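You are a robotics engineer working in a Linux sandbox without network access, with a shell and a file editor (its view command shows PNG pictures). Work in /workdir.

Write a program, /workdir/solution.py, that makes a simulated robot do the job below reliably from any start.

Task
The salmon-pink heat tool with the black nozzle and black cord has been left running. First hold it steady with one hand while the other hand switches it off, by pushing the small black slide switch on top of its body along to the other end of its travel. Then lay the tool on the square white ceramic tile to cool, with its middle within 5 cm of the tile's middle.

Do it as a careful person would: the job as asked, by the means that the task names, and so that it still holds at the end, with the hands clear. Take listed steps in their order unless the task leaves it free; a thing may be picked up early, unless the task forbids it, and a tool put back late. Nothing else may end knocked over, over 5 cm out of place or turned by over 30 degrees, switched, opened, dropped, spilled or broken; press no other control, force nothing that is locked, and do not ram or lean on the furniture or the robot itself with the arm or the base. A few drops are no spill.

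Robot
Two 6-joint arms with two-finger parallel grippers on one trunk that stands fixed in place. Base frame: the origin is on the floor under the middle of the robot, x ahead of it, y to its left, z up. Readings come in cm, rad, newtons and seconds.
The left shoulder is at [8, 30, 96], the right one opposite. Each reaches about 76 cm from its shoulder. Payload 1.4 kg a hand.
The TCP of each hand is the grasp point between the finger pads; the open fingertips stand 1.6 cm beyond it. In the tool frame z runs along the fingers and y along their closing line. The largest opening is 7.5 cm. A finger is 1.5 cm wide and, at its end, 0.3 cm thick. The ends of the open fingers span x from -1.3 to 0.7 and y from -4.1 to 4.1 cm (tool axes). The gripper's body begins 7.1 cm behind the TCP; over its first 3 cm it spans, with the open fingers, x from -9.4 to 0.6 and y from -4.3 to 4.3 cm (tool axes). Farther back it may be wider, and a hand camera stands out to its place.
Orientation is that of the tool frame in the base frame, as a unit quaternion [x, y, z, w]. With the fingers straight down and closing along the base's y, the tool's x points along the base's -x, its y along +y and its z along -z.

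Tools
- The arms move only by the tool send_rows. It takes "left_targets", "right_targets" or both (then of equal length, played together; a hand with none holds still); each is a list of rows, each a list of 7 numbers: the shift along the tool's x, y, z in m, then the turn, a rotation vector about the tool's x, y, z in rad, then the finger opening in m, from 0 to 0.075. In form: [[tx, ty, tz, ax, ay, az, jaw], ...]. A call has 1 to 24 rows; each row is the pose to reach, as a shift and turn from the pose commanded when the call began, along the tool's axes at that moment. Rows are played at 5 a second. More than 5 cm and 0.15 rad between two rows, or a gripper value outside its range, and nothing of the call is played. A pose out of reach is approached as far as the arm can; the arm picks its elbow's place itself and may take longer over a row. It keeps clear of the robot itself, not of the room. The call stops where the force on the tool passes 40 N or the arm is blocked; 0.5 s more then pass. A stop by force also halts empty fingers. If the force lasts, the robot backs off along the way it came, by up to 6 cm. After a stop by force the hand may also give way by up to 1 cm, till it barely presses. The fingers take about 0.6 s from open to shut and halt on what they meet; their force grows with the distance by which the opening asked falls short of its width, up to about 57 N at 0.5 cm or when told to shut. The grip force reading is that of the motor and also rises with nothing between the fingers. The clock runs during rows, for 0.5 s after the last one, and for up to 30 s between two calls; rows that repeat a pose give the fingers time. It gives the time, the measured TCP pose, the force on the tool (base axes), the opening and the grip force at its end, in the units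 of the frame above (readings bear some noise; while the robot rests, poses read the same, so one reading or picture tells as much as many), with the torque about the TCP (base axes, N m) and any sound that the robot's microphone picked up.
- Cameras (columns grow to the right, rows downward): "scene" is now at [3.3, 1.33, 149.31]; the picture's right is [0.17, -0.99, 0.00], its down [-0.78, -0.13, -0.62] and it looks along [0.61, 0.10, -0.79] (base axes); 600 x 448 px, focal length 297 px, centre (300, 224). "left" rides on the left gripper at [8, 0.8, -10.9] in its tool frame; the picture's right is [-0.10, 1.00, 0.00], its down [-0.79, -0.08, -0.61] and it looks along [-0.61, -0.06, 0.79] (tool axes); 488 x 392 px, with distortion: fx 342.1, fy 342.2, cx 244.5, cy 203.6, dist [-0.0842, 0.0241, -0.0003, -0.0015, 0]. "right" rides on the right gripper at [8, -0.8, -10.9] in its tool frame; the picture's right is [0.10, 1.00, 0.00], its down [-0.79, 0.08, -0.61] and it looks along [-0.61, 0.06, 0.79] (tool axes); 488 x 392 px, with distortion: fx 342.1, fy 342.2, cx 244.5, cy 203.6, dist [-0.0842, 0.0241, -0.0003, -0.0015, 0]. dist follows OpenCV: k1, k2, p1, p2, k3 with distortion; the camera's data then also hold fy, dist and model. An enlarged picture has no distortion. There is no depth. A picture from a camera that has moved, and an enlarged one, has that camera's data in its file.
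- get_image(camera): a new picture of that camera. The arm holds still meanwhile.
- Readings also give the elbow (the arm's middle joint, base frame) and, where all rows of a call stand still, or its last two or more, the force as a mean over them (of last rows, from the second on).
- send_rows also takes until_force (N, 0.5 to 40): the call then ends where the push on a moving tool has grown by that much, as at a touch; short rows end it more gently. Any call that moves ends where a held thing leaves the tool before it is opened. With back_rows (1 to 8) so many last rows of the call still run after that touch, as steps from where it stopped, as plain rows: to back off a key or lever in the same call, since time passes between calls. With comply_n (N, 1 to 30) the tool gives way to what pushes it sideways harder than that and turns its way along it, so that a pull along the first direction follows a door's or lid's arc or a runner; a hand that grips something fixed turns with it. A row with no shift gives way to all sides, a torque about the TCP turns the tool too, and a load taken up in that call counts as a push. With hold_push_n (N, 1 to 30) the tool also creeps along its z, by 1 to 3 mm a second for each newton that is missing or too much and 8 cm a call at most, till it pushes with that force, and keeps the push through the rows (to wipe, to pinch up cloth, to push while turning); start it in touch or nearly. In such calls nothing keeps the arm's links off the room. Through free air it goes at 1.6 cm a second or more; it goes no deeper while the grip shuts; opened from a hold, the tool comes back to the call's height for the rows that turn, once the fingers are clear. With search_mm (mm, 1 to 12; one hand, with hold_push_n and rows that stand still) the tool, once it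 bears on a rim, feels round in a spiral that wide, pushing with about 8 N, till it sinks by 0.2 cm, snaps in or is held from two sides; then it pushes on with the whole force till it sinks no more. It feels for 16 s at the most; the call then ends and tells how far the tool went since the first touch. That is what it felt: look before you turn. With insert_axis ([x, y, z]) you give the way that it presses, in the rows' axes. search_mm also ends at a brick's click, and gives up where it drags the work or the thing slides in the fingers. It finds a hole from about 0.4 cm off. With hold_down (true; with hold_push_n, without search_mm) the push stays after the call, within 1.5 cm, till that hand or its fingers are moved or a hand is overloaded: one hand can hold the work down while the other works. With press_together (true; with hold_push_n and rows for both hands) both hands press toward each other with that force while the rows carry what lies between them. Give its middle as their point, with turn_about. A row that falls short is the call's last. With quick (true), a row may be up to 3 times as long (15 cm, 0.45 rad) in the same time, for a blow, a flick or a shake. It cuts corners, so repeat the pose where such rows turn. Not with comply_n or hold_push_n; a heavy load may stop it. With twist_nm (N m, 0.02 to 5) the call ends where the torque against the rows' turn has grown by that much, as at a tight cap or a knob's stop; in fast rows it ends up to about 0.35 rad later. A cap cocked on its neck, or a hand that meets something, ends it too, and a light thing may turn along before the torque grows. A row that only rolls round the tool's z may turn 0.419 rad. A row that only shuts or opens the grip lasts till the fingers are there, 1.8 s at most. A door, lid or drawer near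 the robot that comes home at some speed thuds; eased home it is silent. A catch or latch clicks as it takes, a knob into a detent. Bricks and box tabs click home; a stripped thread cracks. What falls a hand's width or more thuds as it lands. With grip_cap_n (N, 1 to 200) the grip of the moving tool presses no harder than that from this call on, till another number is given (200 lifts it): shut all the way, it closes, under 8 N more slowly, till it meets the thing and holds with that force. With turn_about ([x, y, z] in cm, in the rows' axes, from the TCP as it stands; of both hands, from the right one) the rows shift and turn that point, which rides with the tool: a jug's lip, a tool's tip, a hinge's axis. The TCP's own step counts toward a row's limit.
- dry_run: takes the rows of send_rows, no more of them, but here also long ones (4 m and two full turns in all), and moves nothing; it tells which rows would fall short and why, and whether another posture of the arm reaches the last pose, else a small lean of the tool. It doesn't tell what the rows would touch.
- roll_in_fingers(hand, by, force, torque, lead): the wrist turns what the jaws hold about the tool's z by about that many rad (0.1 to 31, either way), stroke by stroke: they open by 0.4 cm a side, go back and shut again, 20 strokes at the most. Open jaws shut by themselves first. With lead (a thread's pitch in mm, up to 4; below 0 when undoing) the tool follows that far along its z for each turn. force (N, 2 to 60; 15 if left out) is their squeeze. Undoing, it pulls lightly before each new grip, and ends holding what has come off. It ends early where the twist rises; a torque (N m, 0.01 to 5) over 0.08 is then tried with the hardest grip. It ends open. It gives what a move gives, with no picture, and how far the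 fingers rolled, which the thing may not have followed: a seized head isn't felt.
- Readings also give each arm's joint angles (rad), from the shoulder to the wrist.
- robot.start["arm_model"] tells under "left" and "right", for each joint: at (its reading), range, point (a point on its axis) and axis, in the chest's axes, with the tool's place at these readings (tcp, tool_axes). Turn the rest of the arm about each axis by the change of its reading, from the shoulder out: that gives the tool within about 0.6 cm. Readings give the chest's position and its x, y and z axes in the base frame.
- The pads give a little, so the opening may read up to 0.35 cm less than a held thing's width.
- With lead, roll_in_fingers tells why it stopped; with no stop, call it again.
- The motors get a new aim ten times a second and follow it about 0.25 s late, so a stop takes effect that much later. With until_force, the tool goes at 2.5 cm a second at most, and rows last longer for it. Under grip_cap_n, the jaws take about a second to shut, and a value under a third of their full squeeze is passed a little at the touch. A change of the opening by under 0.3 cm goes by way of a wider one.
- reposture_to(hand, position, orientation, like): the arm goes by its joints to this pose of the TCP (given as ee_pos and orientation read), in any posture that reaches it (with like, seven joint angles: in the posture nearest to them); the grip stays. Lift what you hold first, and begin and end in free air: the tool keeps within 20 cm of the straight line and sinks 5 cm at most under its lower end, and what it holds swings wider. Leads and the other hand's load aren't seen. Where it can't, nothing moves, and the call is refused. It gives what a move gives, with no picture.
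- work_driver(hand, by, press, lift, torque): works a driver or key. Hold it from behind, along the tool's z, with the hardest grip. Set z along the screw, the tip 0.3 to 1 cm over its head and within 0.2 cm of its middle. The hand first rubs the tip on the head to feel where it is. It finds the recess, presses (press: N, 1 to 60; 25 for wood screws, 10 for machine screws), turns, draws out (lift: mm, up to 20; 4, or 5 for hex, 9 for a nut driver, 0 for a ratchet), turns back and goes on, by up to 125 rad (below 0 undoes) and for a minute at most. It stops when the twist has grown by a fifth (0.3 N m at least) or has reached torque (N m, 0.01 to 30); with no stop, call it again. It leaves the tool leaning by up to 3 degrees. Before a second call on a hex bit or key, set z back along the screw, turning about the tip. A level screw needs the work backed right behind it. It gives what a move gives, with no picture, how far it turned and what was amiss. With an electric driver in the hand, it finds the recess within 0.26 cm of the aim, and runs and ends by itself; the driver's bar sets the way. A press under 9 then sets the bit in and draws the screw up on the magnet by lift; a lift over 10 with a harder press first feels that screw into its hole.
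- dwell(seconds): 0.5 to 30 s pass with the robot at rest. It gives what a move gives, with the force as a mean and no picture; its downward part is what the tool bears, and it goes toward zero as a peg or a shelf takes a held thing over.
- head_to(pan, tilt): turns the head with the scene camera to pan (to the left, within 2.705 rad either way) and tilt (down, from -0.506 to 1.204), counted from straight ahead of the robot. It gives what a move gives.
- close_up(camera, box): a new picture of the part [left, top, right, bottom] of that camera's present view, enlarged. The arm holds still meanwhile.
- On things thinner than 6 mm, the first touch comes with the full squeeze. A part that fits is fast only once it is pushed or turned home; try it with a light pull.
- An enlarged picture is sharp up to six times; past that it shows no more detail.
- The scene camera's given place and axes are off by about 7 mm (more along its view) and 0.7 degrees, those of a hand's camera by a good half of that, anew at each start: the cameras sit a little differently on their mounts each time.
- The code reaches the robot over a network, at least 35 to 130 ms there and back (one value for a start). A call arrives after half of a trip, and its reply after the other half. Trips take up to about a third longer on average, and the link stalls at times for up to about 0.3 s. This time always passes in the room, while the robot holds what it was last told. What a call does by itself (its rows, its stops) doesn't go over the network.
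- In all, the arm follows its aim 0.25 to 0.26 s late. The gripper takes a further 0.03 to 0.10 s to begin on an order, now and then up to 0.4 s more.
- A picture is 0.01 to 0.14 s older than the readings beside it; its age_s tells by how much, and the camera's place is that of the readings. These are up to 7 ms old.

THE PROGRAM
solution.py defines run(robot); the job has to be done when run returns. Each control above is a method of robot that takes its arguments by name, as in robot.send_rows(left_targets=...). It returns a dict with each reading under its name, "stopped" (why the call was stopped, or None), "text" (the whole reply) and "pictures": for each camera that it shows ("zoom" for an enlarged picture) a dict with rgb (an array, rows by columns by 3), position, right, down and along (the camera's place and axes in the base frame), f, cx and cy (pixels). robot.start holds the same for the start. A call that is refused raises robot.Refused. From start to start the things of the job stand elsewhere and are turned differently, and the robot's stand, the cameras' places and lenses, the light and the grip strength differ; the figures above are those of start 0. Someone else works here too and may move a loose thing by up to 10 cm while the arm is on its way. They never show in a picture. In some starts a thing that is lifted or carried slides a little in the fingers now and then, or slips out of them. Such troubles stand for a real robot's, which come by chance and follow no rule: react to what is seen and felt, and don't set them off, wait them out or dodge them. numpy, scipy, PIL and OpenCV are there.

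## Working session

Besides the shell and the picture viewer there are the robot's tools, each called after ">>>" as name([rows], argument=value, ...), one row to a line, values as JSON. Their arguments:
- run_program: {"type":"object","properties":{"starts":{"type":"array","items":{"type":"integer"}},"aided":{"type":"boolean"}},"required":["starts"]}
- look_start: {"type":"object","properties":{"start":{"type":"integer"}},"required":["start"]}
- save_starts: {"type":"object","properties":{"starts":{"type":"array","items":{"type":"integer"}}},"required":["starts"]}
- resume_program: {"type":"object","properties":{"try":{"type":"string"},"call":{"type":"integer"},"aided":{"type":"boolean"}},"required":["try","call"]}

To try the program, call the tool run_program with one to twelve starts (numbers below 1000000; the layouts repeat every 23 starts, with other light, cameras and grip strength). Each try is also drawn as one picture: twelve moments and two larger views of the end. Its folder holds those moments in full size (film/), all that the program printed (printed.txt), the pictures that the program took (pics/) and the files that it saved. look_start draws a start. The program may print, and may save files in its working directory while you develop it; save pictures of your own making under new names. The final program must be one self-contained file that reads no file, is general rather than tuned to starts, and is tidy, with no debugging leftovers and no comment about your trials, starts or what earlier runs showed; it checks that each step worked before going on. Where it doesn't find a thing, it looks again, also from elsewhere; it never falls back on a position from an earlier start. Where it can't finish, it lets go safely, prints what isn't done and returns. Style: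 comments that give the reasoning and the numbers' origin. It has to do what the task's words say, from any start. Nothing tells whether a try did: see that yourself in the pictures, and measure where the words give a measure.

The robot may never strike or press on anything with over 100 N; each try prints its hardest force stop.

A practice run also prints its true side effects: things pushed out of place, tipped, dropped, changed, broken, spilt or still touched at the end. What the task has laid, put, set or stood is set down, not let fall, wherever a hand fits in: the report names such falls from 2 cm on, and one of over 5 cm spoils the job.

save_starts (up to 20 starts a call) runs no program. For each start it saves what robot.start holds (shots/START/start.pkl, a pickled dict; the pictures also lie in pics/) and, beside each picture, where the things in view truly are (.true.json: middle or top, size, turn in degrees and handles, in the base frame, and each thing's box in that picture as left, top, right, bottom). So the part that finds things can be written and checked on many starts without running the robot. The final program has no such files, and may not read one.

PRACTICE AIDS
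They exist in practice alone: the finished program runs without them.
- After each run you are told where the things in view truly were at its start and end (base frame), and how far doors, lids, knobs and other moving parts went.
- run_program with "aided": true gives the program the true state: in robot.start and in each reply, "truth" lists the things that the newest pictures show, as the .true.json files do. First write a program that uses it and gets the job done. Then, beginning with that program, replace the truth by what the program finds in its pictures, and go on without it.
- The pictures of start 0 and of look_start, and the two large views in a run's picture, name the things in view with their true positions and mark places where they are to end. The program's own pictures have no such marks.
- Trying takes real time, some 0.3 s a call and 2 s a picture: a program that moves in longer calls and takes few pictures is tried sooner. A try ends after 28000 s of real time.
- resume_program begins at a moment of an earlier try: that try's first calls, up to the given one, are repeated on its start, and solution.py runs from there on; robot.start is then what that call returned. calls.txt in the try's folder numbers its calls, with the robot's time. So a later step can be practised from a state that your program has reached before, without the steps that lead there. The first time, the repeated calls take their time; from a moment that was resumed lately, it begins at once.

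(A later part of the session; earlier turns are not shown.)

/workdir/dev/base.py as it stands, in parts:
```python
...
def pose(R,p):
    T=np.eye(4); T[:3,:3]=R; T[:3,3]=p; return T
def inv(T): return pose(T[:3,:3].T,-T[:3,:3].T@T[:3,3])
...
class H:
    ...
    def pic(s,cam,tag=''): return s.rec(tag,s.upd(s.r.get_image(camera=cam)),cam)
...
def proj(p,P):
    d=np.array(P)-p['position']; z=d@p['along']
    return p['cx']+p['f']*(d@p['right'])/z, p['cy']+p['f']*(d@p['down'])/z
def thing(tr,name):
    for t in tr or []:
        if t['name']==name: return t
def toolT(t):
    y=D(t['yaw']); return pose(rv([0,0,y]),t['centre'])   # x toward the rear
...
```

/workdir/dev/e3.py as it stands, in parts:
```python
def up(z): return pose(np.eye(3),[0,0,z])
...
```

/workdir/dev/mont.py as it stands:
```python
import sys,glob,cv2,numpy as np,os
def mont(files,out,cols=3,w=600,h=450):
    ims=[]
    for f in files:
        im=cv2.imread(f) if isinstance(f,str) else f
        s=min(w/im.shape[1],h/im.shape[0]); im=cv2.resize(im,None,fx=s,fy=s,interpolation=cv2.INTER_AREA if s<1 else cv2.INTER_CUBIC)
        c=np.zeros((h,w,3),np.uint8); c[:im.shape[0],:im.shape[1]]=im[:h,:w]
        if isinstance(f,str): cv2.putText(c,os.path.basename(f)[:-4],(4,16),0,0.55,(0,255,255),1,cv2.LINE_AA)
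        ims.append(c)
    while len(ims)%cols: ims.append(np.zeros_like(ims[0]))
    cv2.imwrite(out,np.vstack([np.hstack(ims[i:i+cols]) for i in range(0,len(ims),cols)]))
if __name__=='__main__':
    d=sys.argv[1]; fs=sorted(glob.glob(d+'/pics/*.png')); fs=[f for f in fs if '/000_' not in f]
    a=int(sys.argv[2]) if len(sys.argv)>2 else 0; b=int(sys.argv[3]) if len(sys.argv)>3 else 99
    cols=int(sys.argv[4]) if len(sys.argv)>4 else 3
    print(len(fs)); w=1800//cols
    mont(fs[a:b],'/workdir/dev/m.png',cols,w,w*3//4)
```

View /workdir/dev/m.png

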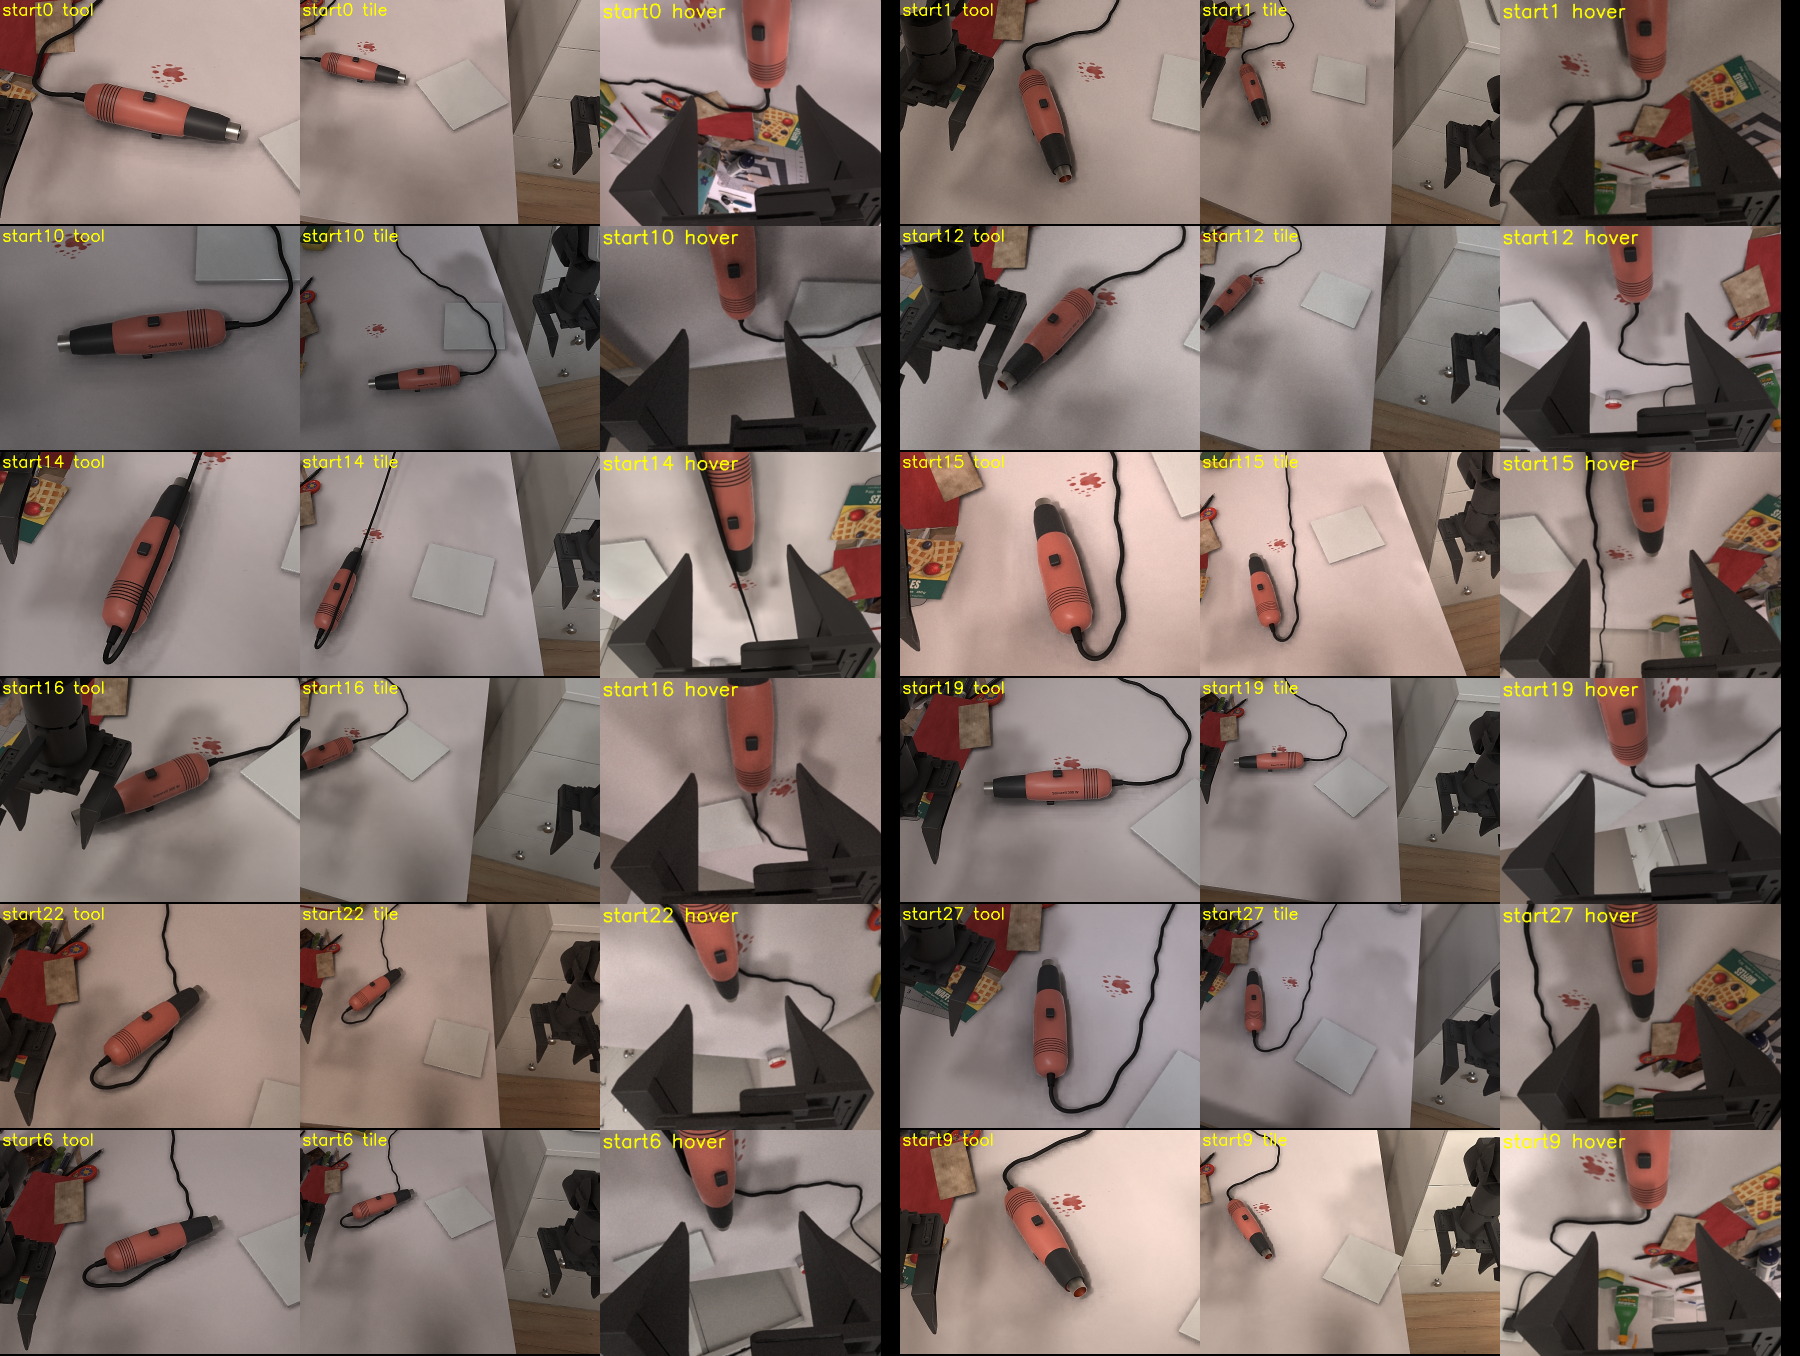

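```bash
cd /workdir/dev; cat > t4.py <<'E'
from base import *
import glob,json
for i in range(23):
    s=pickle.load(open(f'../shots/{i}/start.pkl','rb')); p=s['pictures']['scene']
    th=json.load(open(f'../shots/{i}/pics/000_scene.true.json'))['things']
    T=toolT(thing(th,'craft heat tool')); tile=thing(th,'drying tile')['top']
    def col(P,r=1):
        u,v=proj(p,P); u=int(u);v=int(v); return np.median(p['rgb'][v-r:v+r+1,u-r:u+r+1].reshape(-1,3),0)
    b=col((T@[3.5,0,0,1])[:3],2); n=col((T@[-6.5,0,0,1])[:3]); t=col(tile,4); tb=col([tile[0]-13,tile[1]+4,76],3)
    f=lambda c:f"{c.astype(int)} {np.log(c[0]/c[1]):.2f} {np.log(c[2]/c[1]):.2f}"
    print(i,'body',f(b),'noz',n.astype(int),'tile',f(t),'table',f(tb))
E
python3 t4.py
```

```text
0 body [191 107  93] 0.58 -0.14 noz [80 74 73] tile [203 190 182] 0.07 -0.04 table [194 174 167] 0.11 -0.04
1 body [126  68  55] 0.62 -0.21 noz [33 30 27] tile [179 168 159] 0.06 -0.06 table [186 167 159] 0.11 -0.05
2 body [153  81  71] 0.64 -0.13 noz [32 30 31] tile [154 146 147] 0.05 0.01 table [130 116 118] 0.11 0.02
3 body [156  83  72] 0.63 -0.14 noz [38 36 36] tile [181 174 168] 0.04 -0.04 table [179 164 159] 0.09 -0.03
4 body [135  71  60] 0.64 -0.17 noz [154  84  72] tile [202 185 175] 0.09 -0.06 table [142 121 110] 0.16 -0.10
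5 body [60 29 25] 0.73 -0.15 noz [31 28 29] tile [159 156 155] 0.02 -0.01 table [129 117 115] 0.10 -0.02
6 body [123  70  63] 0.56 -0.11 noz [44 35 36] tile [155 149 146] 0.04 -0.02 table [160 148 145] 0.08 -0.02
7 body [167  91  79] 0.61 -0.14 noz [47 43 42] tile [173 163 157] 0.06 -0.04 table [162 145 139] 0.11 -0.04
8 body [157  88  79] 0.58 -0.11 noz [70 58 59] tile [160 149 142] 0.07 -0.05 table [146 128 123] 0.13 -0.04
9 body [199 105  89] 0.64 -0.17 noz [52 48 45] tile [206 193 179] 0.07 -0.08 table [174 152 140] 0.14 -0.08
10 body [130  77  71] 0.52 -0.08 noz [31 31 31] tile [141 142 144] -0.01 0.01 table [115 109 111] 0.05 0.02
11 body [177 105  96] 0.52 -0.09 noz [43 45 49] tile [185 194 198] -0.05 0.02 table [174 174 179] 0.00 0.03
12 body [115  64  56] 0.59 -0.13 noz [26 24 23] tile [191 189 187] 0.01 -0.01 table [191 180 179] 0.06 -0.01
13 body [125  67  60] 0.62 -0.11 noz [80 49 46] tile [161 156 155] 0.03 -0.01 table [151 139 139] 0.08 0.00
14 body [83 46 42] 0.59 -0.09 noz [23 17 16] tile [179 174 171] 0.03 -0.02 table [161 150 148] 0.07 -0.01
15 body [204 106  89] 0.65 -0.17 noz [63 55 52] tile [253 230 219] 0.10 -0.05 table [255 222 213] 0.14 -0.04
16 body [117  63  53] 0.62 -0.17 noz [29 27 26] tile [179 175 169] 0.02 -0.03 table [165 153 148] 0.08 -0.03
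17 body [190 107  96] 0.57 -0.11 noz [51 47 48] tile [206 196 193] 0.05 -0.02 table [195 175 170] 0.11 -0.03
18 body [117  63  54] 0.62 -0.15 noz [36 33 31] tile [179 175 173] 0.02 -0.01 table [167 156 154] 0.07 -0.01
19 body [172 102  92] 0.52 -0.10 noz [39 36 37] tile [170 167 166] 0.02 -0.01 table [157 147 145] 0.07 -0.01
20 body [156  85  78] 0.61 -0.09 noz [93 84 83] tile [206 196 193] 0.05 -0.02 table [194 176 174] 0.10 -0.01
21 body [147  77  71] 0.65 -0.08 noz [36 35 36] tile [159 153 155] 0.04 0.01 table [144 129 130] 0.11 0.01
22 body [178  91  74] 0.67 -0.21 noz [44 38 35] tile [178 159 144] 0.11 -0.10 table [150 124 110] 0.19 -0.12
```

```bash
cd /workdir/dev; cat > t5.py <<'E'
from base import *
from mont import mont
def tips(p):
    g=cv2.GaussianBlur(p['rgb'].astype('f4').max(2),(0,0),0.8)
    out=[]
    for u0,v0 in EXP:
        x0,y0=int(u0-40),int(v0-35); w=g[y0:y0+85,x0:x0+80]
        lo=np.percentile(w[-12:],10); hi=np.median(w[:40])
        n,lab=cv2.connectedComponents((w<lo+0.45*(hi-lo)).astype('u1'))
        k=np.bincount(lab[-1][lab[-1]>0]).argmax(); ys,xs=np.nonzero(lab==k)
        top=ys.min(); out.append((x0+xs[ys<top+4].mean(),y0+top,lo,hi))
    return out
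for side in ('left','right'):
    EXP=[(160,165),(342,150)] if side=='left' else [(148,150),(330,165)]
    A=[];ims=[]
    for i in range(23):
        s=pickle.load(open(f'../shots/{i}/start.pkl','rb')); p=s['pictures'][side]
        T=pose(Rot.from_quat(s[side+'_orientation']).as_matrix(),s[side+'_ee_pos'])
        t=tips(p); K=np.array([[p['f'],0,p['cx']],[0,p['fy'],p['cy']],[0,0,1]])
        n=cv2.undistortPoints(np.array([[q[:2]] for q in t],'f8'),K,p['dist'])[:,0]
        d=(np.c_[n,[1,1]]@np.array([p['right'],p['down'],p['along']]))@T[:3,:3]
        c=(inv(T)@[*p['position'],1])[:3]
        # two points 7.8 apart along y with equal x,z
        M=np.c_[-d[0],d[1]]; l=np.linalg.lstsq(M,[0,7.8,0],rcond=None)[0]
        mid=c+(l[0]*d[0]+l[1]*d[1])/2; A.append(mid)
        if side=='right' or i<3: print(side,i,np.round(t).astype(int).tolist(),mid.round(2),(M@l-[0,7.8,0]).round(2))
        im=p['rgb'][100:230,100:390,::-1].copy()
        for q in t: cv2.circle(im,(int(q[0])-100,int(q[1])-100),2,(0,255,0),-1)
        ims.append(im)
    print(side,np.median(A,0),np.std(A,0),c)
mont(ims,'m.png',6,290,130)
E
python3 t5.py
```

```text
left 0 [[158, 166, 52, 172], [345, 148, 43, 180]] [0.89 0.33 1.34] [ 0.07 -0.    0.04]
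left 1 [[154, 174, 37, 138], [334, 158, 32, 148]] [ 0.35 -0.04  1.58] [ 0.03 -0.    0.02]
left 2 [[146, 167, 34, 130], [325, 151, 29, 144]] [ 0.57 -0.35  1.86] [ 0.03 -0.    0.02]
left [ 0.57937949 -0.11195359  1.18386103] [0.53172716 0.2909541  0.50137991] [  8.0576873    0.71746003 -11.00153746]
right 0 [[149, 146, 47, 141], [330, 163, 48, 91]] [ 0.84 -0.21  1.86] [-0.07 -0.   -0.04]
right 1 [[158, 155, 48, 122], [337, 169, 39, 88]] [0.59 0.19 1.75] [ 0.04 -0.    0.02]
right 2 [[149, 152, 36, 129], [326, 155, 38, 72]] [ 0.58 -0.42  2.21] [ 0.47 -0.04  0.26]
right 3 [[162, 155, 31, 109], [348, 172, 31, 70]] [0.75 0.37 1.27] [-0.04 -0.   -0.02]
right 4 [[148, 165, 53, 143], [326, 181, 49, 217]] [ 0.1  -0.24  1.6 ] [-0.04 -0.   -0.03]
right 5 [[160, 162, 51, 135], [341, 177, 43, 72]] [0.23 0.27 1.52] [ 0.02 -0.    0.01]
right 6 [[151, 148, 36, 100], [346, 165, 30, 73]] [1.21 0.   0.88] [ 0.01 -0.    0.  ]
right 7 [[142, 151, 37, 103], [325, 170, 34, 90]] [ 0.67 -0.39  1.56] [-0.12 -0.   -0.07]
right 8 [[154, 160, 38, 105], [339, 175, 33, 162]] [0.57 0.03 1.3 ] [ 0.03 -0.    0.02]
right 9 [[160, 150, 56, 167], [341, 166, 49, 88]] [0.62 0.31 1.74] [-0.02 -0.   -0.01]
right 10 [[150, 158, 44, 134], [336, 172, 37, 190]] [ 0.72 -0.12  1.33] [ 0.06 -0.    0.04]
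right 11 [[157, 154, 38, 96], [339, 171, 31, 167]] [0.55 0.11 1.54] [-0.06 -0.   -0.04]
right 12 [[149, 154, 34, 98], [334, 169, 29, 58]] [ 0.77 -0.15  1.45] [ 0.04 -0.    0.02]
right 13 [[147, 154, 41, 138], [332, 171, 35, 169]] [ 0.54 -0.21  1.42] [-0.07 -0.   -0.04]
right 14 [[151, 158, 53, 151], [335, 173, 45, 224]] [ 0.6  -0.08  1.39] [ 0.02 -0.    0.01]
right 15 [[147, 143, 44, 104], [333, 159, 35, 184]] [ 1.21 -0.33  1.58] [ 0. -0.  0.]
right 16 [[141, 156, 40, 90], [327, 170, 31, 60]] [ 0.76 -0.44  1.31] [ 0.05 -0.    0.03]
right 17 [[145, 158, 48, 135], [333, 174, 43, 207]] [ 0.58 -0.31  1.13] [-0.01 -0.   -0.  ]
right 18 [[151, 161, 42, 119], [333, 168, 42, 69]] [ 0.4  -0.11  1.51] [ 0.29 -0.01  0.18]
right 19 [[153, 156, 36, 107], [336, 171, 30, 57]] [ 0.7  -0.02  1.48] [ 0.02 -0.    0.01]
right 20 [[142, 151, 56, 148], [348, 169, 45, 211]] [ 1.58 -0.12  0.14] [-0. -0. -0.]
right 21 [[148, 151, 50, 133], [338, 169, 43, 202]] [ 0.89 -0.1   1.14] [-0.06 -0.   -0.03]
right 22 [[150, 163, 44, 99], [327, 177, 39, 67]] [ 0.2  -0.11  1.69] [ 0.04 -0.    0.02]
right [ 0.62496012 -0.11225062  1.47958917] [0.32262329 0.22147302 0.38197158] [  8.11051471  -0.73700291 -10.97815002]
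```

View /workdir/dev/m.png

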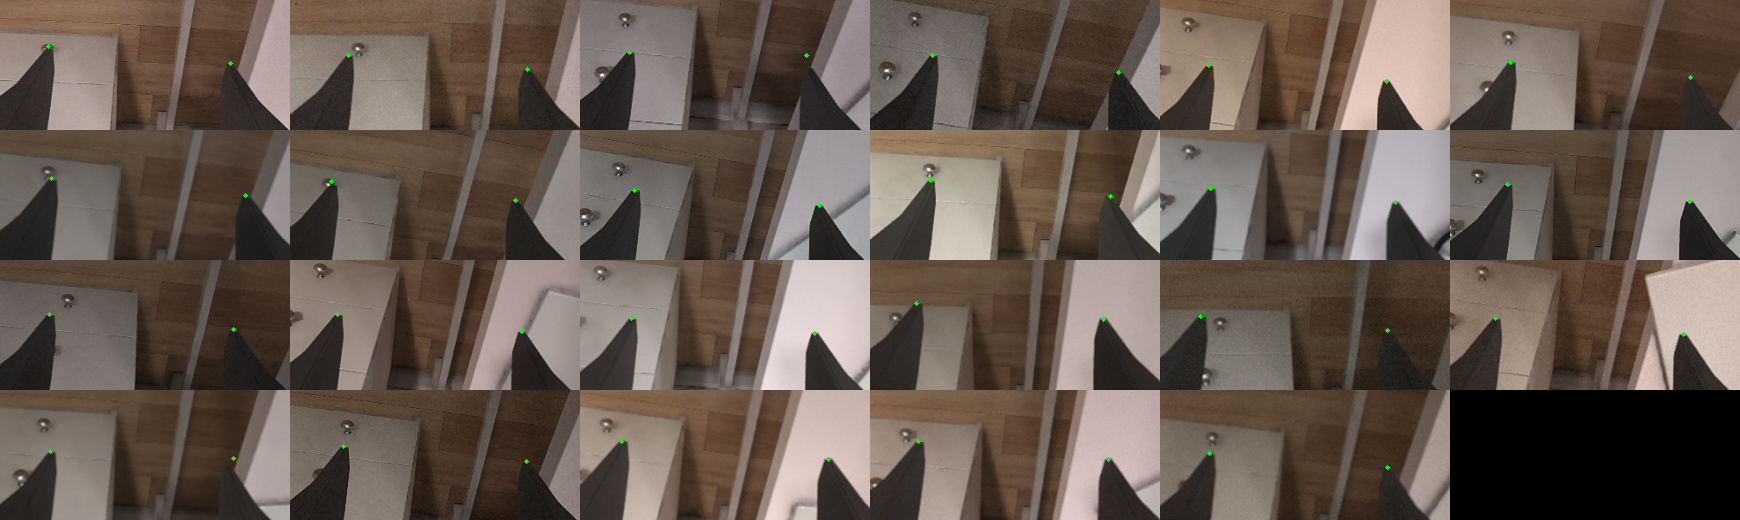

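```bash
mkdir -p /workdir/src; cd /workdir/src; cat > a_head.py <<'E'
"""Switch off the heat tool and lay it on the ceramic tile.

The left hand takes the tool by the rear of its barrel and holds it down on the table at a
place that both arms reach. The right hand slides the switch back with its shut fingertips.
The left hand then carries the tool to the tile. Where the tool lies so that its rear cannot
be taken, the left hand first turns it by its middle and sets it down again.

Lengths are in cm and angles in rad unless a name says otherwise. Poses are 4 x 4 matrices.
The heat tool's frame has its origin at the tool's middle, x along its axis toward the cord
and z up.
"""
import itertools
from collections import namedtuple

import cv2
import numpy as np
from scipy.spatial.transform import Rotation

# ---------------------------------------------------------------- the things of the job

# Outline of the heat tool as (x, radius), measured in an enlarged side view.
BODY = np.array([(-4.0, 2.0), (-3.65, 2.1), (-0.15, 2.4), (7.35, 2.4), (8.85, 1.9), (9.55, 0.8)])
NOZZLE = np.array([(-9.15, 1.42), (-7.55, 1.72), (-4.0, 1.9)])
RADIUS = 2.4
HALF_LENGTH = 10.7
# The switch is a block on top of the barrel. Its middle travels 0.9 cm: it runs the tool
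# at the nozzle's end of the travel and stops it at the cord's end.
SWITCH_SIZE = (1.4, 1.1, 0.65)
SWITCH_ON, SWITCH_OFF = 0.9, 1.8
TILE_SIDE, TILE_THICKNESS = 15.0, 0.7
# The table's height only sets the plane in which the head camera searches. Every grasp
# and every set-down goes by what the hand's own camera and joints measure.
TABLE_Z = 76.0
# The part of the table that the arms reach, as x and y ranges.
WORK_AREA = ((28.0, 88.0), (-35.0, 45.0))


class Setback(Exception):
    """A step did not work; the hands let go and the job is taken up from a fresh look."""


# ---------------------------------------------------------------- poses

def turn(x=0.0, y=0.0, z=0.0):
    """The pose that only turns, by this rotation vector."""
    pose = np.eye(4)
    pose[:3, :3] = cv2.Rodrigues(np.array([x, y, z], float))[0]
    return pose


def shift(x=0.0, y=0.0, z=0.0):
    pose = np.eye(4)
    pose[:3, 3] = x, y, z
    return pose


def apply(pose, points):
    return np.asarray(points, float) @ pose[:3, :3].T + pose[:3, 3]


def invert(pose):
    result = np.eye(4)
    result[:3, :3] = pose[:3, :3].T
    result[:3, 3] = -pose[:3, :3].T @ pose[:3, 3]
    return result


def rotation_vector(pose):
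    return Rotation.from_matrix(pose[:3, :3]).as_rotvec()


def wrap(angle):
    return (angle + np.pi) % (2 * np.pi) - np.pi


def heading(pose):
    return np.arctan2(pose[1, 0], pose[0, 0])


def lying(x, y, z, yaw):
    """The pose of the heat tool lying level."""
    return shift(x, y, z) @ turn(z=yaw)


def upright(pose):
    """The same axis and middle, rolled about the axis till z points up."""
    return shift(*pose[:3, 3]) @ turn(z=heading(pose)) @ turn(y=-np.arcsin(pose[2, 0]))


def distance(a, b):
    """The level distance between the origins of two poses."""
    return float(np.linalg.norm(a[:2, 3] - b[:2, 3]))


E
cat > b_vision.py <<'E'
# ---------------------------------------------------------------- seeing

class View:
    """A picture with its camera. `offset` moves the camera to where it truly sits."""

    def __init__(self, picture, offset=(0.0, 0.0, 0.0)):
        self.origin = np.asarray(picture["position"], float) + offset
        self.axes = np.array([picture[key] for key in ("right", "down", "along")], float)
        self.f = picture["f"]
        self.matrix = np.array([[self.f, 0, picture["cx"]],
                                [0, picture.get("fy", self.f), picture["cy"]], [0, 0, 1]], float)
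        self.dist = np.asarray(picture.get("dist", np.zeros(5)), float)
        rgb = cv2.GaussianBlur(picture["rgb"].astype(np.float32), (0, 0), 0.7)
        red, green, blue = cv2.split(rgb + 2)
        self.height, self.width = red.shape
        self.value = rgb.max(axis=2)
        # Colour ratios stay the same in light and shade. The log of red over green is 0.5 to
        # 0.7 on the tool's body and under 0.2 on the table. Wood and orange have less blue.
        self.redness = np.log(red / green)
        blueness = np.log(blue / green)
        self.salmon = ((self.redness > 0.36) & (self.redness < 0.95) & (blueness > -0.3)
                       & (blueness < 0.08) & (red > 30)).astype(np.float32)
        self.red_excess = red - green
        self.table_value = float(np.percentile(self.value, 80))

    def local(self, points):
        return (np.asarray(points, float) - self.origin) @ self.axes.T

    def project(self, points):
        local = self.local(points)
        depth = np.maximum(local[..., 2], 1.0)
        # The lens's formula folds back far outside the picture, hence the clip.
        x, y = (np.clip(local[..., i] / depth, -1.6, 1.6) if self.dist.any()
                else local[..., i] / depth for i in (0, 1))
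        k1, k2, p1, p2, _ = self.dist
        r2 = x * x + y * y
        gain = 1 + k1 * r2 + k2 * r2 * r2
        x, y = (x * gain + 2 * p1 * x * y + p2 * (r2 + 2 * x * x),
                y * gain + 2 * p2 * x * y + p1 * (r2 + 2 * y * y))
        return np.stack([x, y], -1) * np.diag(self.matrix)[:2] + self.matrix[:2, 2]

    def rays(self, pixels):
        pixels = np.asarray(pixels, float).reshape(-1, 1, 2)
        flat = cv2.undistortPoints(pixels, self.matrix, self.dist)[:, 0]
        return np.column_stack([flat, np.ones(len(flat))]) @ self.axes

    def shows(self, pixels, border=2):
        return ((pixels > border) & (pixels < (self.width - 1 - border,
                                               self.height - 1 - border))).all(axis=-1)

    @staticmethod
    def sample(channel, pixels):
        return cv2.remap(channel, pixels.astype(np.float32), None, cv2.INTER_LINEAR,
                         borderMode=cv2.BORDER_REPLICATE)

    def from_above(self, channels, xs, ys, z):
        """The channels laid onto the level plane at z (rows along x), and where it is seen."""
        grid = np.stack(np.broadcast_arrays(xs[:, None], ys[None, :], z), -1)
        pixels = self.project(grid)
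        return [self.sample(channel, pixels) for channel in channels], self.shows(pixels)


def search_tool(view):
    """Rough poses of the lying tool, best first: a salmon bar with a black end, and no
    salmon around it. That tells it from the red cards and the paint stain."""
    cell = 0.5
    xs, ys = (np.arange(low, high, cell) for low, high in WORK_AREA)
    z = TABLE_Z + RADIUS
    black = ((view.value < 0.45 * view.table_value) & (view.redness < 0.3)).astype(np.float32)
    (salmon, black), seen = view.from_above([view.salmon, black], xs, ys, z)
    salmon, black = salmon * seen, black * seen
    dx, dy = np.mgrid[-28:29, -28:29] * cell
    yaws = np.radians(np.arange(0, 360, 10))
    scores = []
    for yaw in yaws:
        along = dx * np.cos(yaw) + dy * np.sin(yaw)
        across = np.abs(dy * np.cos(yaw) - dx * np.sin(yaw))
        body = (along > -3.8) & (along < 9) & (across < 2)
        nozzle = (along > -8.8) & (along < -4.5) & (across < 1.4)
        around = (np.abs(along - 2.8) < 10) & (across < 5) & ((across > 3.4) | (along > 10.8)
                                                              | (along < -5.2))
        scores.append(cv2.filter2D(salmon, -1, body / body.sum() - around / around.sum())
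                      + 0.3 * cv2.filter2D(black, -1, nozzle / nozzle.sum()))
    scores = np.array(scores)
    poses = []
    while len(poses) < 3 and scores.max() > 0.55:
        k, i, j = np.unravel_index(scores.argmax(), scores.shape)
        poses.append(lying(xs[i], ys[j], z, yaws[k]))
        # The same place may come once more, with the tool the other way round.
        alike = np.abs(wrap(yaws - yaws[k])) < 2
        scores[alike, max(i - 16, 0):i + 16, max(j - 16, 0):j + 16] = 0
    return poses


def rings(profile, count=72):
    """Points on the rings of a body of revolution."""
    angles = np.linspace(0, 2 * np.pi, count, endpoint=False)
    return np.array([(x, r * np.cos(a), r * np.sin(a)) for x, r in profile for a in angles])


BODY_RINGS, NOZZLE_RINGS = rings(BODY), rings(NOZZLE)


def silhouette(view, pose, points):
    """Points about 0.25 cm apart on the outline of a convex part, each with its neighbour,
    in the tool's frame and in an order that keeps the part on one side."""
    local = view.local(apply(pose, points))
    flat = (local[:, :2] / np.maximum(local[:, 2:], 1.0)).astype(np.float32)
    hull = points[cv2.convexHull(flat * 1000, returnPoints=False)[:, 0]]
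    chain = []
    for a, b in zip(hull, np.roll(hull, -1, axis=0)):
        chain.extend(np.linspace(a, b, int(np.linalg.norm(b - a) / 0.25) + 1, endpoint=False))
    return np.array(chain), np.roll(chain, -1, axis=0)


SIDE, BORDER, NOZZLE_SIDE = range(3)


def expected_edges(view, pose):
    """Where the picture should show edges: points in the tool's frame, their outward
    normals in the picture and their kind."""
    eye = apply(invert(pose), view.origin)
    body, body_next = silhouette(view, pose, BODY_RINGS)
    nozzle, nozzle_next = silhouette(view, pose, NOZZLE_RINGS)
    side = body[:, 0] > BODY[0, 0] + 0.01
    free = (nozzle[:, 0] > NOZZLE[0, 0] + 0.01) & (nozzle[:, 0] < NOZZLE[-1, 0] - 0.8)
    # The near half of the ring where salmon meets black fixes the place along the axis.
    angles = np.arctan2(eye[2], eye[1]) + np.linspace(-0.9, 0.9, 25)
    ring = np.column_stack([np.full(25, BODY[0, 0]), BODY[0, 1] * np.cos(angles),
                            BODY[0, 1] * np.sin(angles)])
    # From behind, at under 14 degrees to the axis, the barrel's bulge hides that ring.
    ring_seen = np.full(24, np.hypot(*eye[1:]) - RADIUS > 0.25 * (eye[0] - BODY[0, 0]))
    points = np.vstack([body[side], ring[:-1][ring_seen], nozzle[free]])
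    following = np.vstack([body_next[side], ring[1:][ring_seen], nozzle_next[free]])
    kinds = np.repeat([SIDE, BORDER, NOZZLE_SIDE], [side.sum(), ring_seen.sum(), free.sum()])
    inner = np.array([(3.0, 0, 0), (3.0, 0, 0), (-6.0, 0, 0)])[kinds]
    pixels = view.project(apply(pose, points))
    tangents = view.project(apply(pose, following)) - pixels
    normals = tangents[:, ::-1] * (1, -1) / (np.linalg.norm(tangents, axis=1)[:, None] + 1e-9)
    normals *= np.sign(np.sum(normals * (pixels - view.project(apply(pose, inner))), 1))[:, None]
    return points, normals, kinds


def find_edges(view, pixels, normals, kinds, reach):
    """For each expected edge, how many pixels along its normal the picture shows it, and
    whether it shows it at all within `reach` pixels."""
    span, depth = int(reach) + 2, 4
    steps = np.arange(-span - depth, span + depth + 1)
    lines = pixels[:, None] + steps[None, :, None] * normals[:, None]
    excess, value, salmon = (view.sample(channel, lines)
                             for channel in (view.red_excess, view.value, view.salmon))

    def both_sides(profile, near, far):
        columns = np.arange(depth, len(steps) - depth)
        return [np.mean([profile[:, columns + sign * k] for k in range(near, far + 1)], axis=0)
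                for sign in (-1, 1)]

    excess_in, excess_out = both_sides(excess, 1, 2)
    sharp_in, sharp_out = both_sides(value, 1, 2)
    value_in, value_out = both_sides(value, 3, 4)
    salmon_in, salmon_out = both_sides(salmon, 2, 4)
    black_out = value_out < 0.55 * value_in
    leaves_salmon = (salmon_in > 0.6) & (salmon_out < 0.4)
    kind = kinds[:, None]
    # Black beside the barrel is a finger or the cord, which may hide the true outline.
    fits = np.where(kind == NOZZLE_SIDE, (value_in < 0.6 * value_out) & (salmon_in < 0.4)
                    & (salmon_out < 0.4), leaves_salmon & (black_out == (kind == BORDER)))
    fits &= view.shows(lines[:, depth:-depth], depth)
    strength = np.where(kind == NOZZLE_SIDE, sharp_out - sharp_in, excess_in - excess_out)
    peak = np.zeros_like(fits)
    peak[:, 1:-1] = (strength[:, 1:-1] >= strength[:, :-2]) & (strength[:, 1:-1] > strength[:, 2:])
    offsets = steps[depth:-depth]
    merit = fits * peak * strength * np.exp(-0.5 * (offsets / reach) ** 2)
    best = np.clip(merit.argmax(axis=1), 1, len(offsets) - 2)
    rows = np.arange(len(best))
    left, middle, right = (strength[rows, best + k] for k in (-1, 0, 1))
    fraction = 0.5 * (right - left) / np.maximum(2 * middle - left - right, 1e-6)
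    return offsets[best] + np.clip(fraction, -0.5, 0.5), merit.max(axis=1) > 3


def fit_tool(view, guess, height_spread, reach=2.5):
    """The tool's pose, fitted to its outline from a guess up to `reach` cm off, or None.
    The known thickness gives the distance; the guess only settles what the picture leaves
    open, as when the tool is seen end-on."""
    def moved(change):
        return shift(*change[:3]) @ guess @ turn(0, change[3], change[4])

    spread = np.array([3.0, 3.0, height_spread, 0.07, 0.2])
    change = np.zeros(5)
    for search in [s for s in (2.5, 2.5, 1.5, 1.5, 0.8, 0.8, 0.4, 0.4, 0.25, 0.25) if s <= reach]:
        points, normals, kinds = expected_edges(view, moved(change))
        world = apply(moved(change), points)
        pixels = view.project(world)
        size = np.maximum(view.local(world)[:, 2], 1.0) / view.f
        found, valid = find_edges(view, pixels, normals, kinds, max(search / np.median(size), 3))
        if valid.sum() < 20:
            return None
        slopes = np.column_stack([
            np.sum((view.project(apply(moved(change + 1e-3 * unit), points)) - pixels)
                   * normals, axis=1) * size / 1e-3 for unit in np.eye(5)])
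        error, step = found * size, np.zeros(5)
        for _ in range(6):
            weights = valid / (1 + ((error - slopes @ step) / (0.25 * search)) ** 2) ** 2
            # Neighbouring points err alike, so each counts as if it were good to 0.3 cm only.
            weighted = slopes.T * weights / 0.3 ** 2
            step = np.linalg.solve(weighted @ slopes + np.diag(spread ** -2),
                                   weighted @ error - change / spread ** 2)
        change += step
    agree = valid & (np.abs(error - slopes @ step) < np.maximum(0.1, size))
    in_picture = view.shows(pixels) & (kinds != NOZZLE_SIDE)
    if np.sum(agree & in_picture) < max(25, 0.3 * in_picture.sum()):
        return None
    return upright(moved(change))


def find_switch(view, pose):
    """The switch's place along the axis and its roll from the top, or None if it is hidden.
    A block is tried at each place; black on the salmon speaks for it, anything light against."""
    body = view.project(apply(pose, BODY_RINGS))
    on_body = np.zeros(view.value.shape, np.uint8)
    cv2.fillConvexPoly(on_body, cv2.convexHull(body.astype(np.int32)), 1)
    paint = (on_body > 0) & (view.salmon > 0)
    if paint.sum() < 50:
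        return None
    black = ((view.red_excess < 0.4 * np.median(view.red_excess[paint]))
             & (view.value < 0.8 * np.median(view.value[paint])))
    evidence = np.where(black, np.where(on_body, 1.0, 0.2), -1.0)
    length, width, height = SWITCH_SIZE
    block = np.array(list(itertools.product((-length / 2, length / 2), (-width / 2, width / 2),
                                            (RADIUS - 0.05, RADIUS + height))))

    def match(x, roll):
        corners = view.project(apply(pose @ turn(x=roll), block + (x, 0, 0)))
        if not view.shows(corners, 1).all():
            return -np.inf, 0.0
        low, high = np.floor(corners.min(axis=0)).astype(int), corners.max(axis=0).astype(int) + 2
        mask = np.zeros((high - low)[::-1], np.uint8)
        cv2.fillConvexPoly(mask, cv2.convexHull(((corners - low) * 16).astype(np.int32)), 1,
                           shift=4)
        patch = evidence[low[1]:high[1], low[0]:high[0]][mask > 0]
        return patch.mean(), np.mean(patch > 0)

    # Only the side that faces the camera is searched: the black foot lies opposite the switch.
    eye = apply(invert(pose), view.origin)
    rolls = np.arctan2(-eye[1], eye[2]) + np.arange(-1.3, 1.31, 0.07)
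    places = np.arange(SWITCH_ON - 0.6, SWITCH_OFF + 0.7, 0.2)
    x, roll = max(itertools.product(places, rolls), key=lambda p: match(*p)[0])
    fine = itertools.product(x + np.arange(-0.24, 0.25, 0.04), roll + np.arange(-0.1, 0.11, 0.02))
    x, roll = max(fine, key=lambda p: match(*p)[0])
    score, share = match(x, roll)
    return (float(x), float(roll)) if score > 0.25 and share > 0.7 else None


def find_tile(view):
    """The tile's pose (its top's middle) or None. White on white, it shows by being about
    5 % less red than the table and by the dark line around it. Each side is judged by itself,
    so that the arm, the tool or the table's edge may spoil one of them."""
    cell = 0.25
    middle = np.mean(WORK_AREA, axis=1)
    offsets = np.arange(-180, 181) * cell
    z = TABLE_Z + TILE_THICKNESS
    (redness, light), seen = view.from_above([view.redness, np.log(view.value + 2)],
                                             middle[0] + offsets, middle[1] + offsets, z)
    white = seen & (light > np.log(0.4 * view.table_value)) & (redness < 0.3)
    layers = np.dstack([redness, light, white]).astype(np.float32)
    half, length = int(TILE_SIDE / 2 / cell), int((TILE_SIDE - 1.5) / cell) | 1
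    best = (0.0, None)
    for degrees in range(0, 90, 3):
        spin = cv2.getRotationMatrix2D((180, 180), degrees, 1)
        redness, light, white = cv2.split(cv2.warpAffine(layers, spin, (361, 361)))
        sides = []
        for axis, sign in itertools.product((0, 1), (1, -1)):
            def at(image, cm):
                return np.roll(image, -sign * round(cm / cell), axis)

            usable = (at(white, -0.5) > 0.9) & (at(white, -1.5) > 0.9)
            tint = (at(redness, 1) + at(redness, 1.5) - at(redness, -0.5) - at(redness, -1)) / 2
            tint = np.clip(tint / 0.05, -1, 1) * (at(white, 1.25) > 0.9)
            line = np.clip((at(light, -0.5) - np.minimum(at(light, 0.25), at(light, 0.5))) / 0.1,
                           -1, 1) * (at(white, 0.5) > 0.9)
            edge = cv2.blur(usable * (0.6 * tint + 0.4 * line), (length, 1) if axis == 0
                            else (1, length))
            sides.append(np.roll(edge, -sign * half, axis))
        score = np.mean(np.sort(sides, axis=0) * np.array([1, 1.5, 1, 0.5])[:, None, None], axis=0)
        row, column = np.unravel_index(score.argmax(), score.shape)
        if score[row, column] > best[0]:
            column_0, row_0 = cv2.invertAffineTransform(spin) @ (column, row, 1)
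            place = middle + (np.array([row_0, column_0]) - 180) * cell
            best = (score[row, column], lying(*place, z, -np.radians(degrees)))
    return best[1] if best[0] > 0.3 else None


# The corner of each open fingertip that is outermost in the hand's picture, in the hand's
# frame: from the gripper's given measures, rounded off by a millimetre.
FINGERTIPS = np.array([(0.65, -3.9, 1.5), (0.65, 3.9, 1.5)])


def mount_error(view, hand):
    """How far the hand's camera sits from its given place, in the hand's frame, or None.
    The two open fingertips are a known length apart, which fixes all three directions."""
    tips = []
    for column, row in view.project(apply(hand, FINGERTIPS)).astype(int):
        left, top = column - 40, row - 40
        window = view.value[top:top + 90, left:left + 80]
        finger, ground = np.percentile(window[-12:], 10), np.median(window[:40])
        if ground < 2 * finger:
            return None
        _, labels = cv2.connectedComponents((window < 0.55 * finger + 0.45 * ground)
                                            .astype(np.uint8))
        rows, columns = np.nonzero(labels == 1 + np.bincount(labels[-1])[1:].argmax())
        tips.append((left + columns[rows < rows.min() + 4].mean(), top + rows.min()))
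    first, second = view.rays(tips) @ hand[:3, :3]
    span = FINGERTIPS[1] - FINGERTIPS[0]
    ranges = np.linalg.lstsq(np.column_stack([-first, second]), span, rcond=None)[0]
    misfit = np.linalg.norm(ranges[1] * second - ranges[0] * first - span)
    camera = FINGERTIPS.mean(axis=0) - (ranges[0] * first + ranges[1] * second) / 2
    error = camera - apply(invert(hand), view.origin)
    return error if misfit < 0.15 and np.linalg.norm(error) < 2.2 else None


E
cd ../dev; cat > tv.py <<'E'
import sys,glob,pickle,json,time
exec(open('../src/a_head.py').read()+open('../src/b_vision.py').read())
from mont import mont
def thing(tr,name):
    for t in tr or []:
        if t['name']==name: return t
def TT(t): return lying(*t['centre'],np.radians(t['yaw']))
def draw(pic,view,pose,sw=None,tag=''):
    im=pic['rgb'][:,:,::-1].copy()
    if pose is not None:
        pts,n,k=expected_edges(view,pose)
        for p,kk in zip(view.project(apply(pose,pts)),k): cv2.circle(im,(int(round(p[0])),int(round(p[1]))),1,[(0,255,0),(255,255,0),(0,255,255)][kk],-1)
        if sw:
            l,w,h=SWITCH_SIZE
            b=np.array(list(itertools.product((-l/2,l/2),(-w/2,w/2),(RADIUS-.05,RADIUS+h))))
            cv2.polylines(im,[cv2.convexHull(np.round(view.project(apply(pose@turn(x=sw[1]),b+(sw[0],0,0)))).astype(np.int32))],True,(255,0,255),1)
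    cv2.putText(im,tag,(4,22),0,0.8,(0,255,255),2)
    return im
def err(P,T):
    if P is None: return 'NONE'
    return f"d{(P[:3,3]-T[:3,3]).round(2)} yaw{np.degrees(wrap(heading(P)-heading(T))):.1f} tilt{np.degrees(np.arcsin(P[2,0])):.1f}"
def fs(sw): return sw and (round(sw[0],2),round(np.degrees(sw[1])))
def terr(P,t): return 'NONE' if P is None else f"{(P[:2,3]-t['top'][:2]).round(1)} {((np.degrees(heading(P))-t['yaw']+45)%90-45):.0f}"
if __name__=='__main__':
    for i in range(23):
        s=pickle.load(open(f'../shots/{i}/start.pkl','rb')); th=json.load(open(f'../shots/{i}/pics/000_scene.true.json'))['things']
        v=View(s['pictures']['scene']); t0=time.time(); c=search_tool(v); t1=time.time(); tile=find_tile(v)
        print(i,len(c),err(c[0] if c else None,TT(thing(th,'craft heat tool'))),'tile',terr(tile,thing(th,'drying tile')),round(t1-t0,2),round(time.time()-t1,2))
E
python3 tv.py
```

```text
0 3 d[ 0.2 -0.6 -0.1] yaw-2.0 tilt0.0 tile [ 0.4 -0.8] 1 0.1 0.43
1 3 d[-1.2  1.1  0. ] yaw5.0 tilt0.0 tile [-1.4  1.2] 0 0.1 0.44
2 3 d[-0.4 -0.7  0. ] yaw0.0 tilt0.0 tile [-0.9 -1. ] 0 0.09 0.44
3 3 d[2.  0.4 0. ] yaw1.0 tilt0.0 tile [0.6 0.8] -1 0.1 0.43
4 3 d[2.7 1.4 0. ] yaw-0.0 tilt0.0 tile [0.6 0.9] -2 0.09 0.38
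5 3 d[ 0.5 -0.7  0. ] yaw1.0 tilt0.0 tile [-0.5 -1. ] -1 0.1 0.43
6 3 d[ 1.3 -1.5 -0.1] yaw-2.0 tilt0.0 tile [ 0.9 -1. ] 0 0.09 0.45
7 3 d[0.  0.5 0. ] yaw1.0 tilt0.0 tile [-0.9  0.1] 0 0.1 0.4
8 3 d[-0.2 -2.   0. ] yaw3.0 tilt0.0 tile [-0.1 -1.7] 0 0.09 0.41
9 3 d[1.7 1.3 0. ] yaw-1.0 tilt0.0 tile [0.7 0.9] 0 0.09 0.41
10 3 d[0.7 0.2 0. ] yaw5.0 tilt0.0 tile [0.5 0.4] 0 0.1 0.43
11 3 d[-0.5 -0.3 -0.1] yaw-1.0 tilt0.0 tile [-1.3  0.5] 1 0.1 0.43
12 3 d[1.5 0.7 0. ] yaw-2.0 tilt0.0 tile [1.1 0.6] 1 0.1 0.39
13 3 d[2.3 0.8 0. ] yaw-2.0 tilt0.0 tile [0.9 0.8] 1 0.09 0.4
14 3 d[2.3 0.3 0. ] yaw4.0 tilt0.0 tile [1.3 0.2] -1 0.09 0.38
15 3 d[ 1.2 -0.8  0. ] yaw3.0 tilt0.0 tile [-0.7 -1.1] -1 0.09 0.39
16 3 d[-0.1  1.   0. ] yaw5.0 tilt0.0 tile [0.2 0.8] 1 0.09 0.43
17 3 d[-0.5  0.7  0. ] yaw-3.0 tilt0.0 tile [-0.7  0.8] -1 0.09 0.41
18 3 d[0.9 1.1 0. ] yaw-2.0 tilt0.0 tile [-0.4  0.9] 0 0.1 0.39
19 3 d[1.1 0.6 0. ] yaw-1.0 tilt0.0 tile [ 1.1 -0.1] 0 0.1 0.39
20 3 d[-1.2  1.2  0. ] yaw2.0 tilt0.0 tile [-1.6  1.2] 1 0.09 0.39
21 3 d[-0.2 -1.2  0. ] yaw-2.0 tilt0.0 tile [-0.4 -0.9] 1 0.09 0.4
22 3 d[-0.5 -1.  -0.1] yaw-1.0 tilt0.0 tile [-1. -0.] -1 0.09 0.39
```

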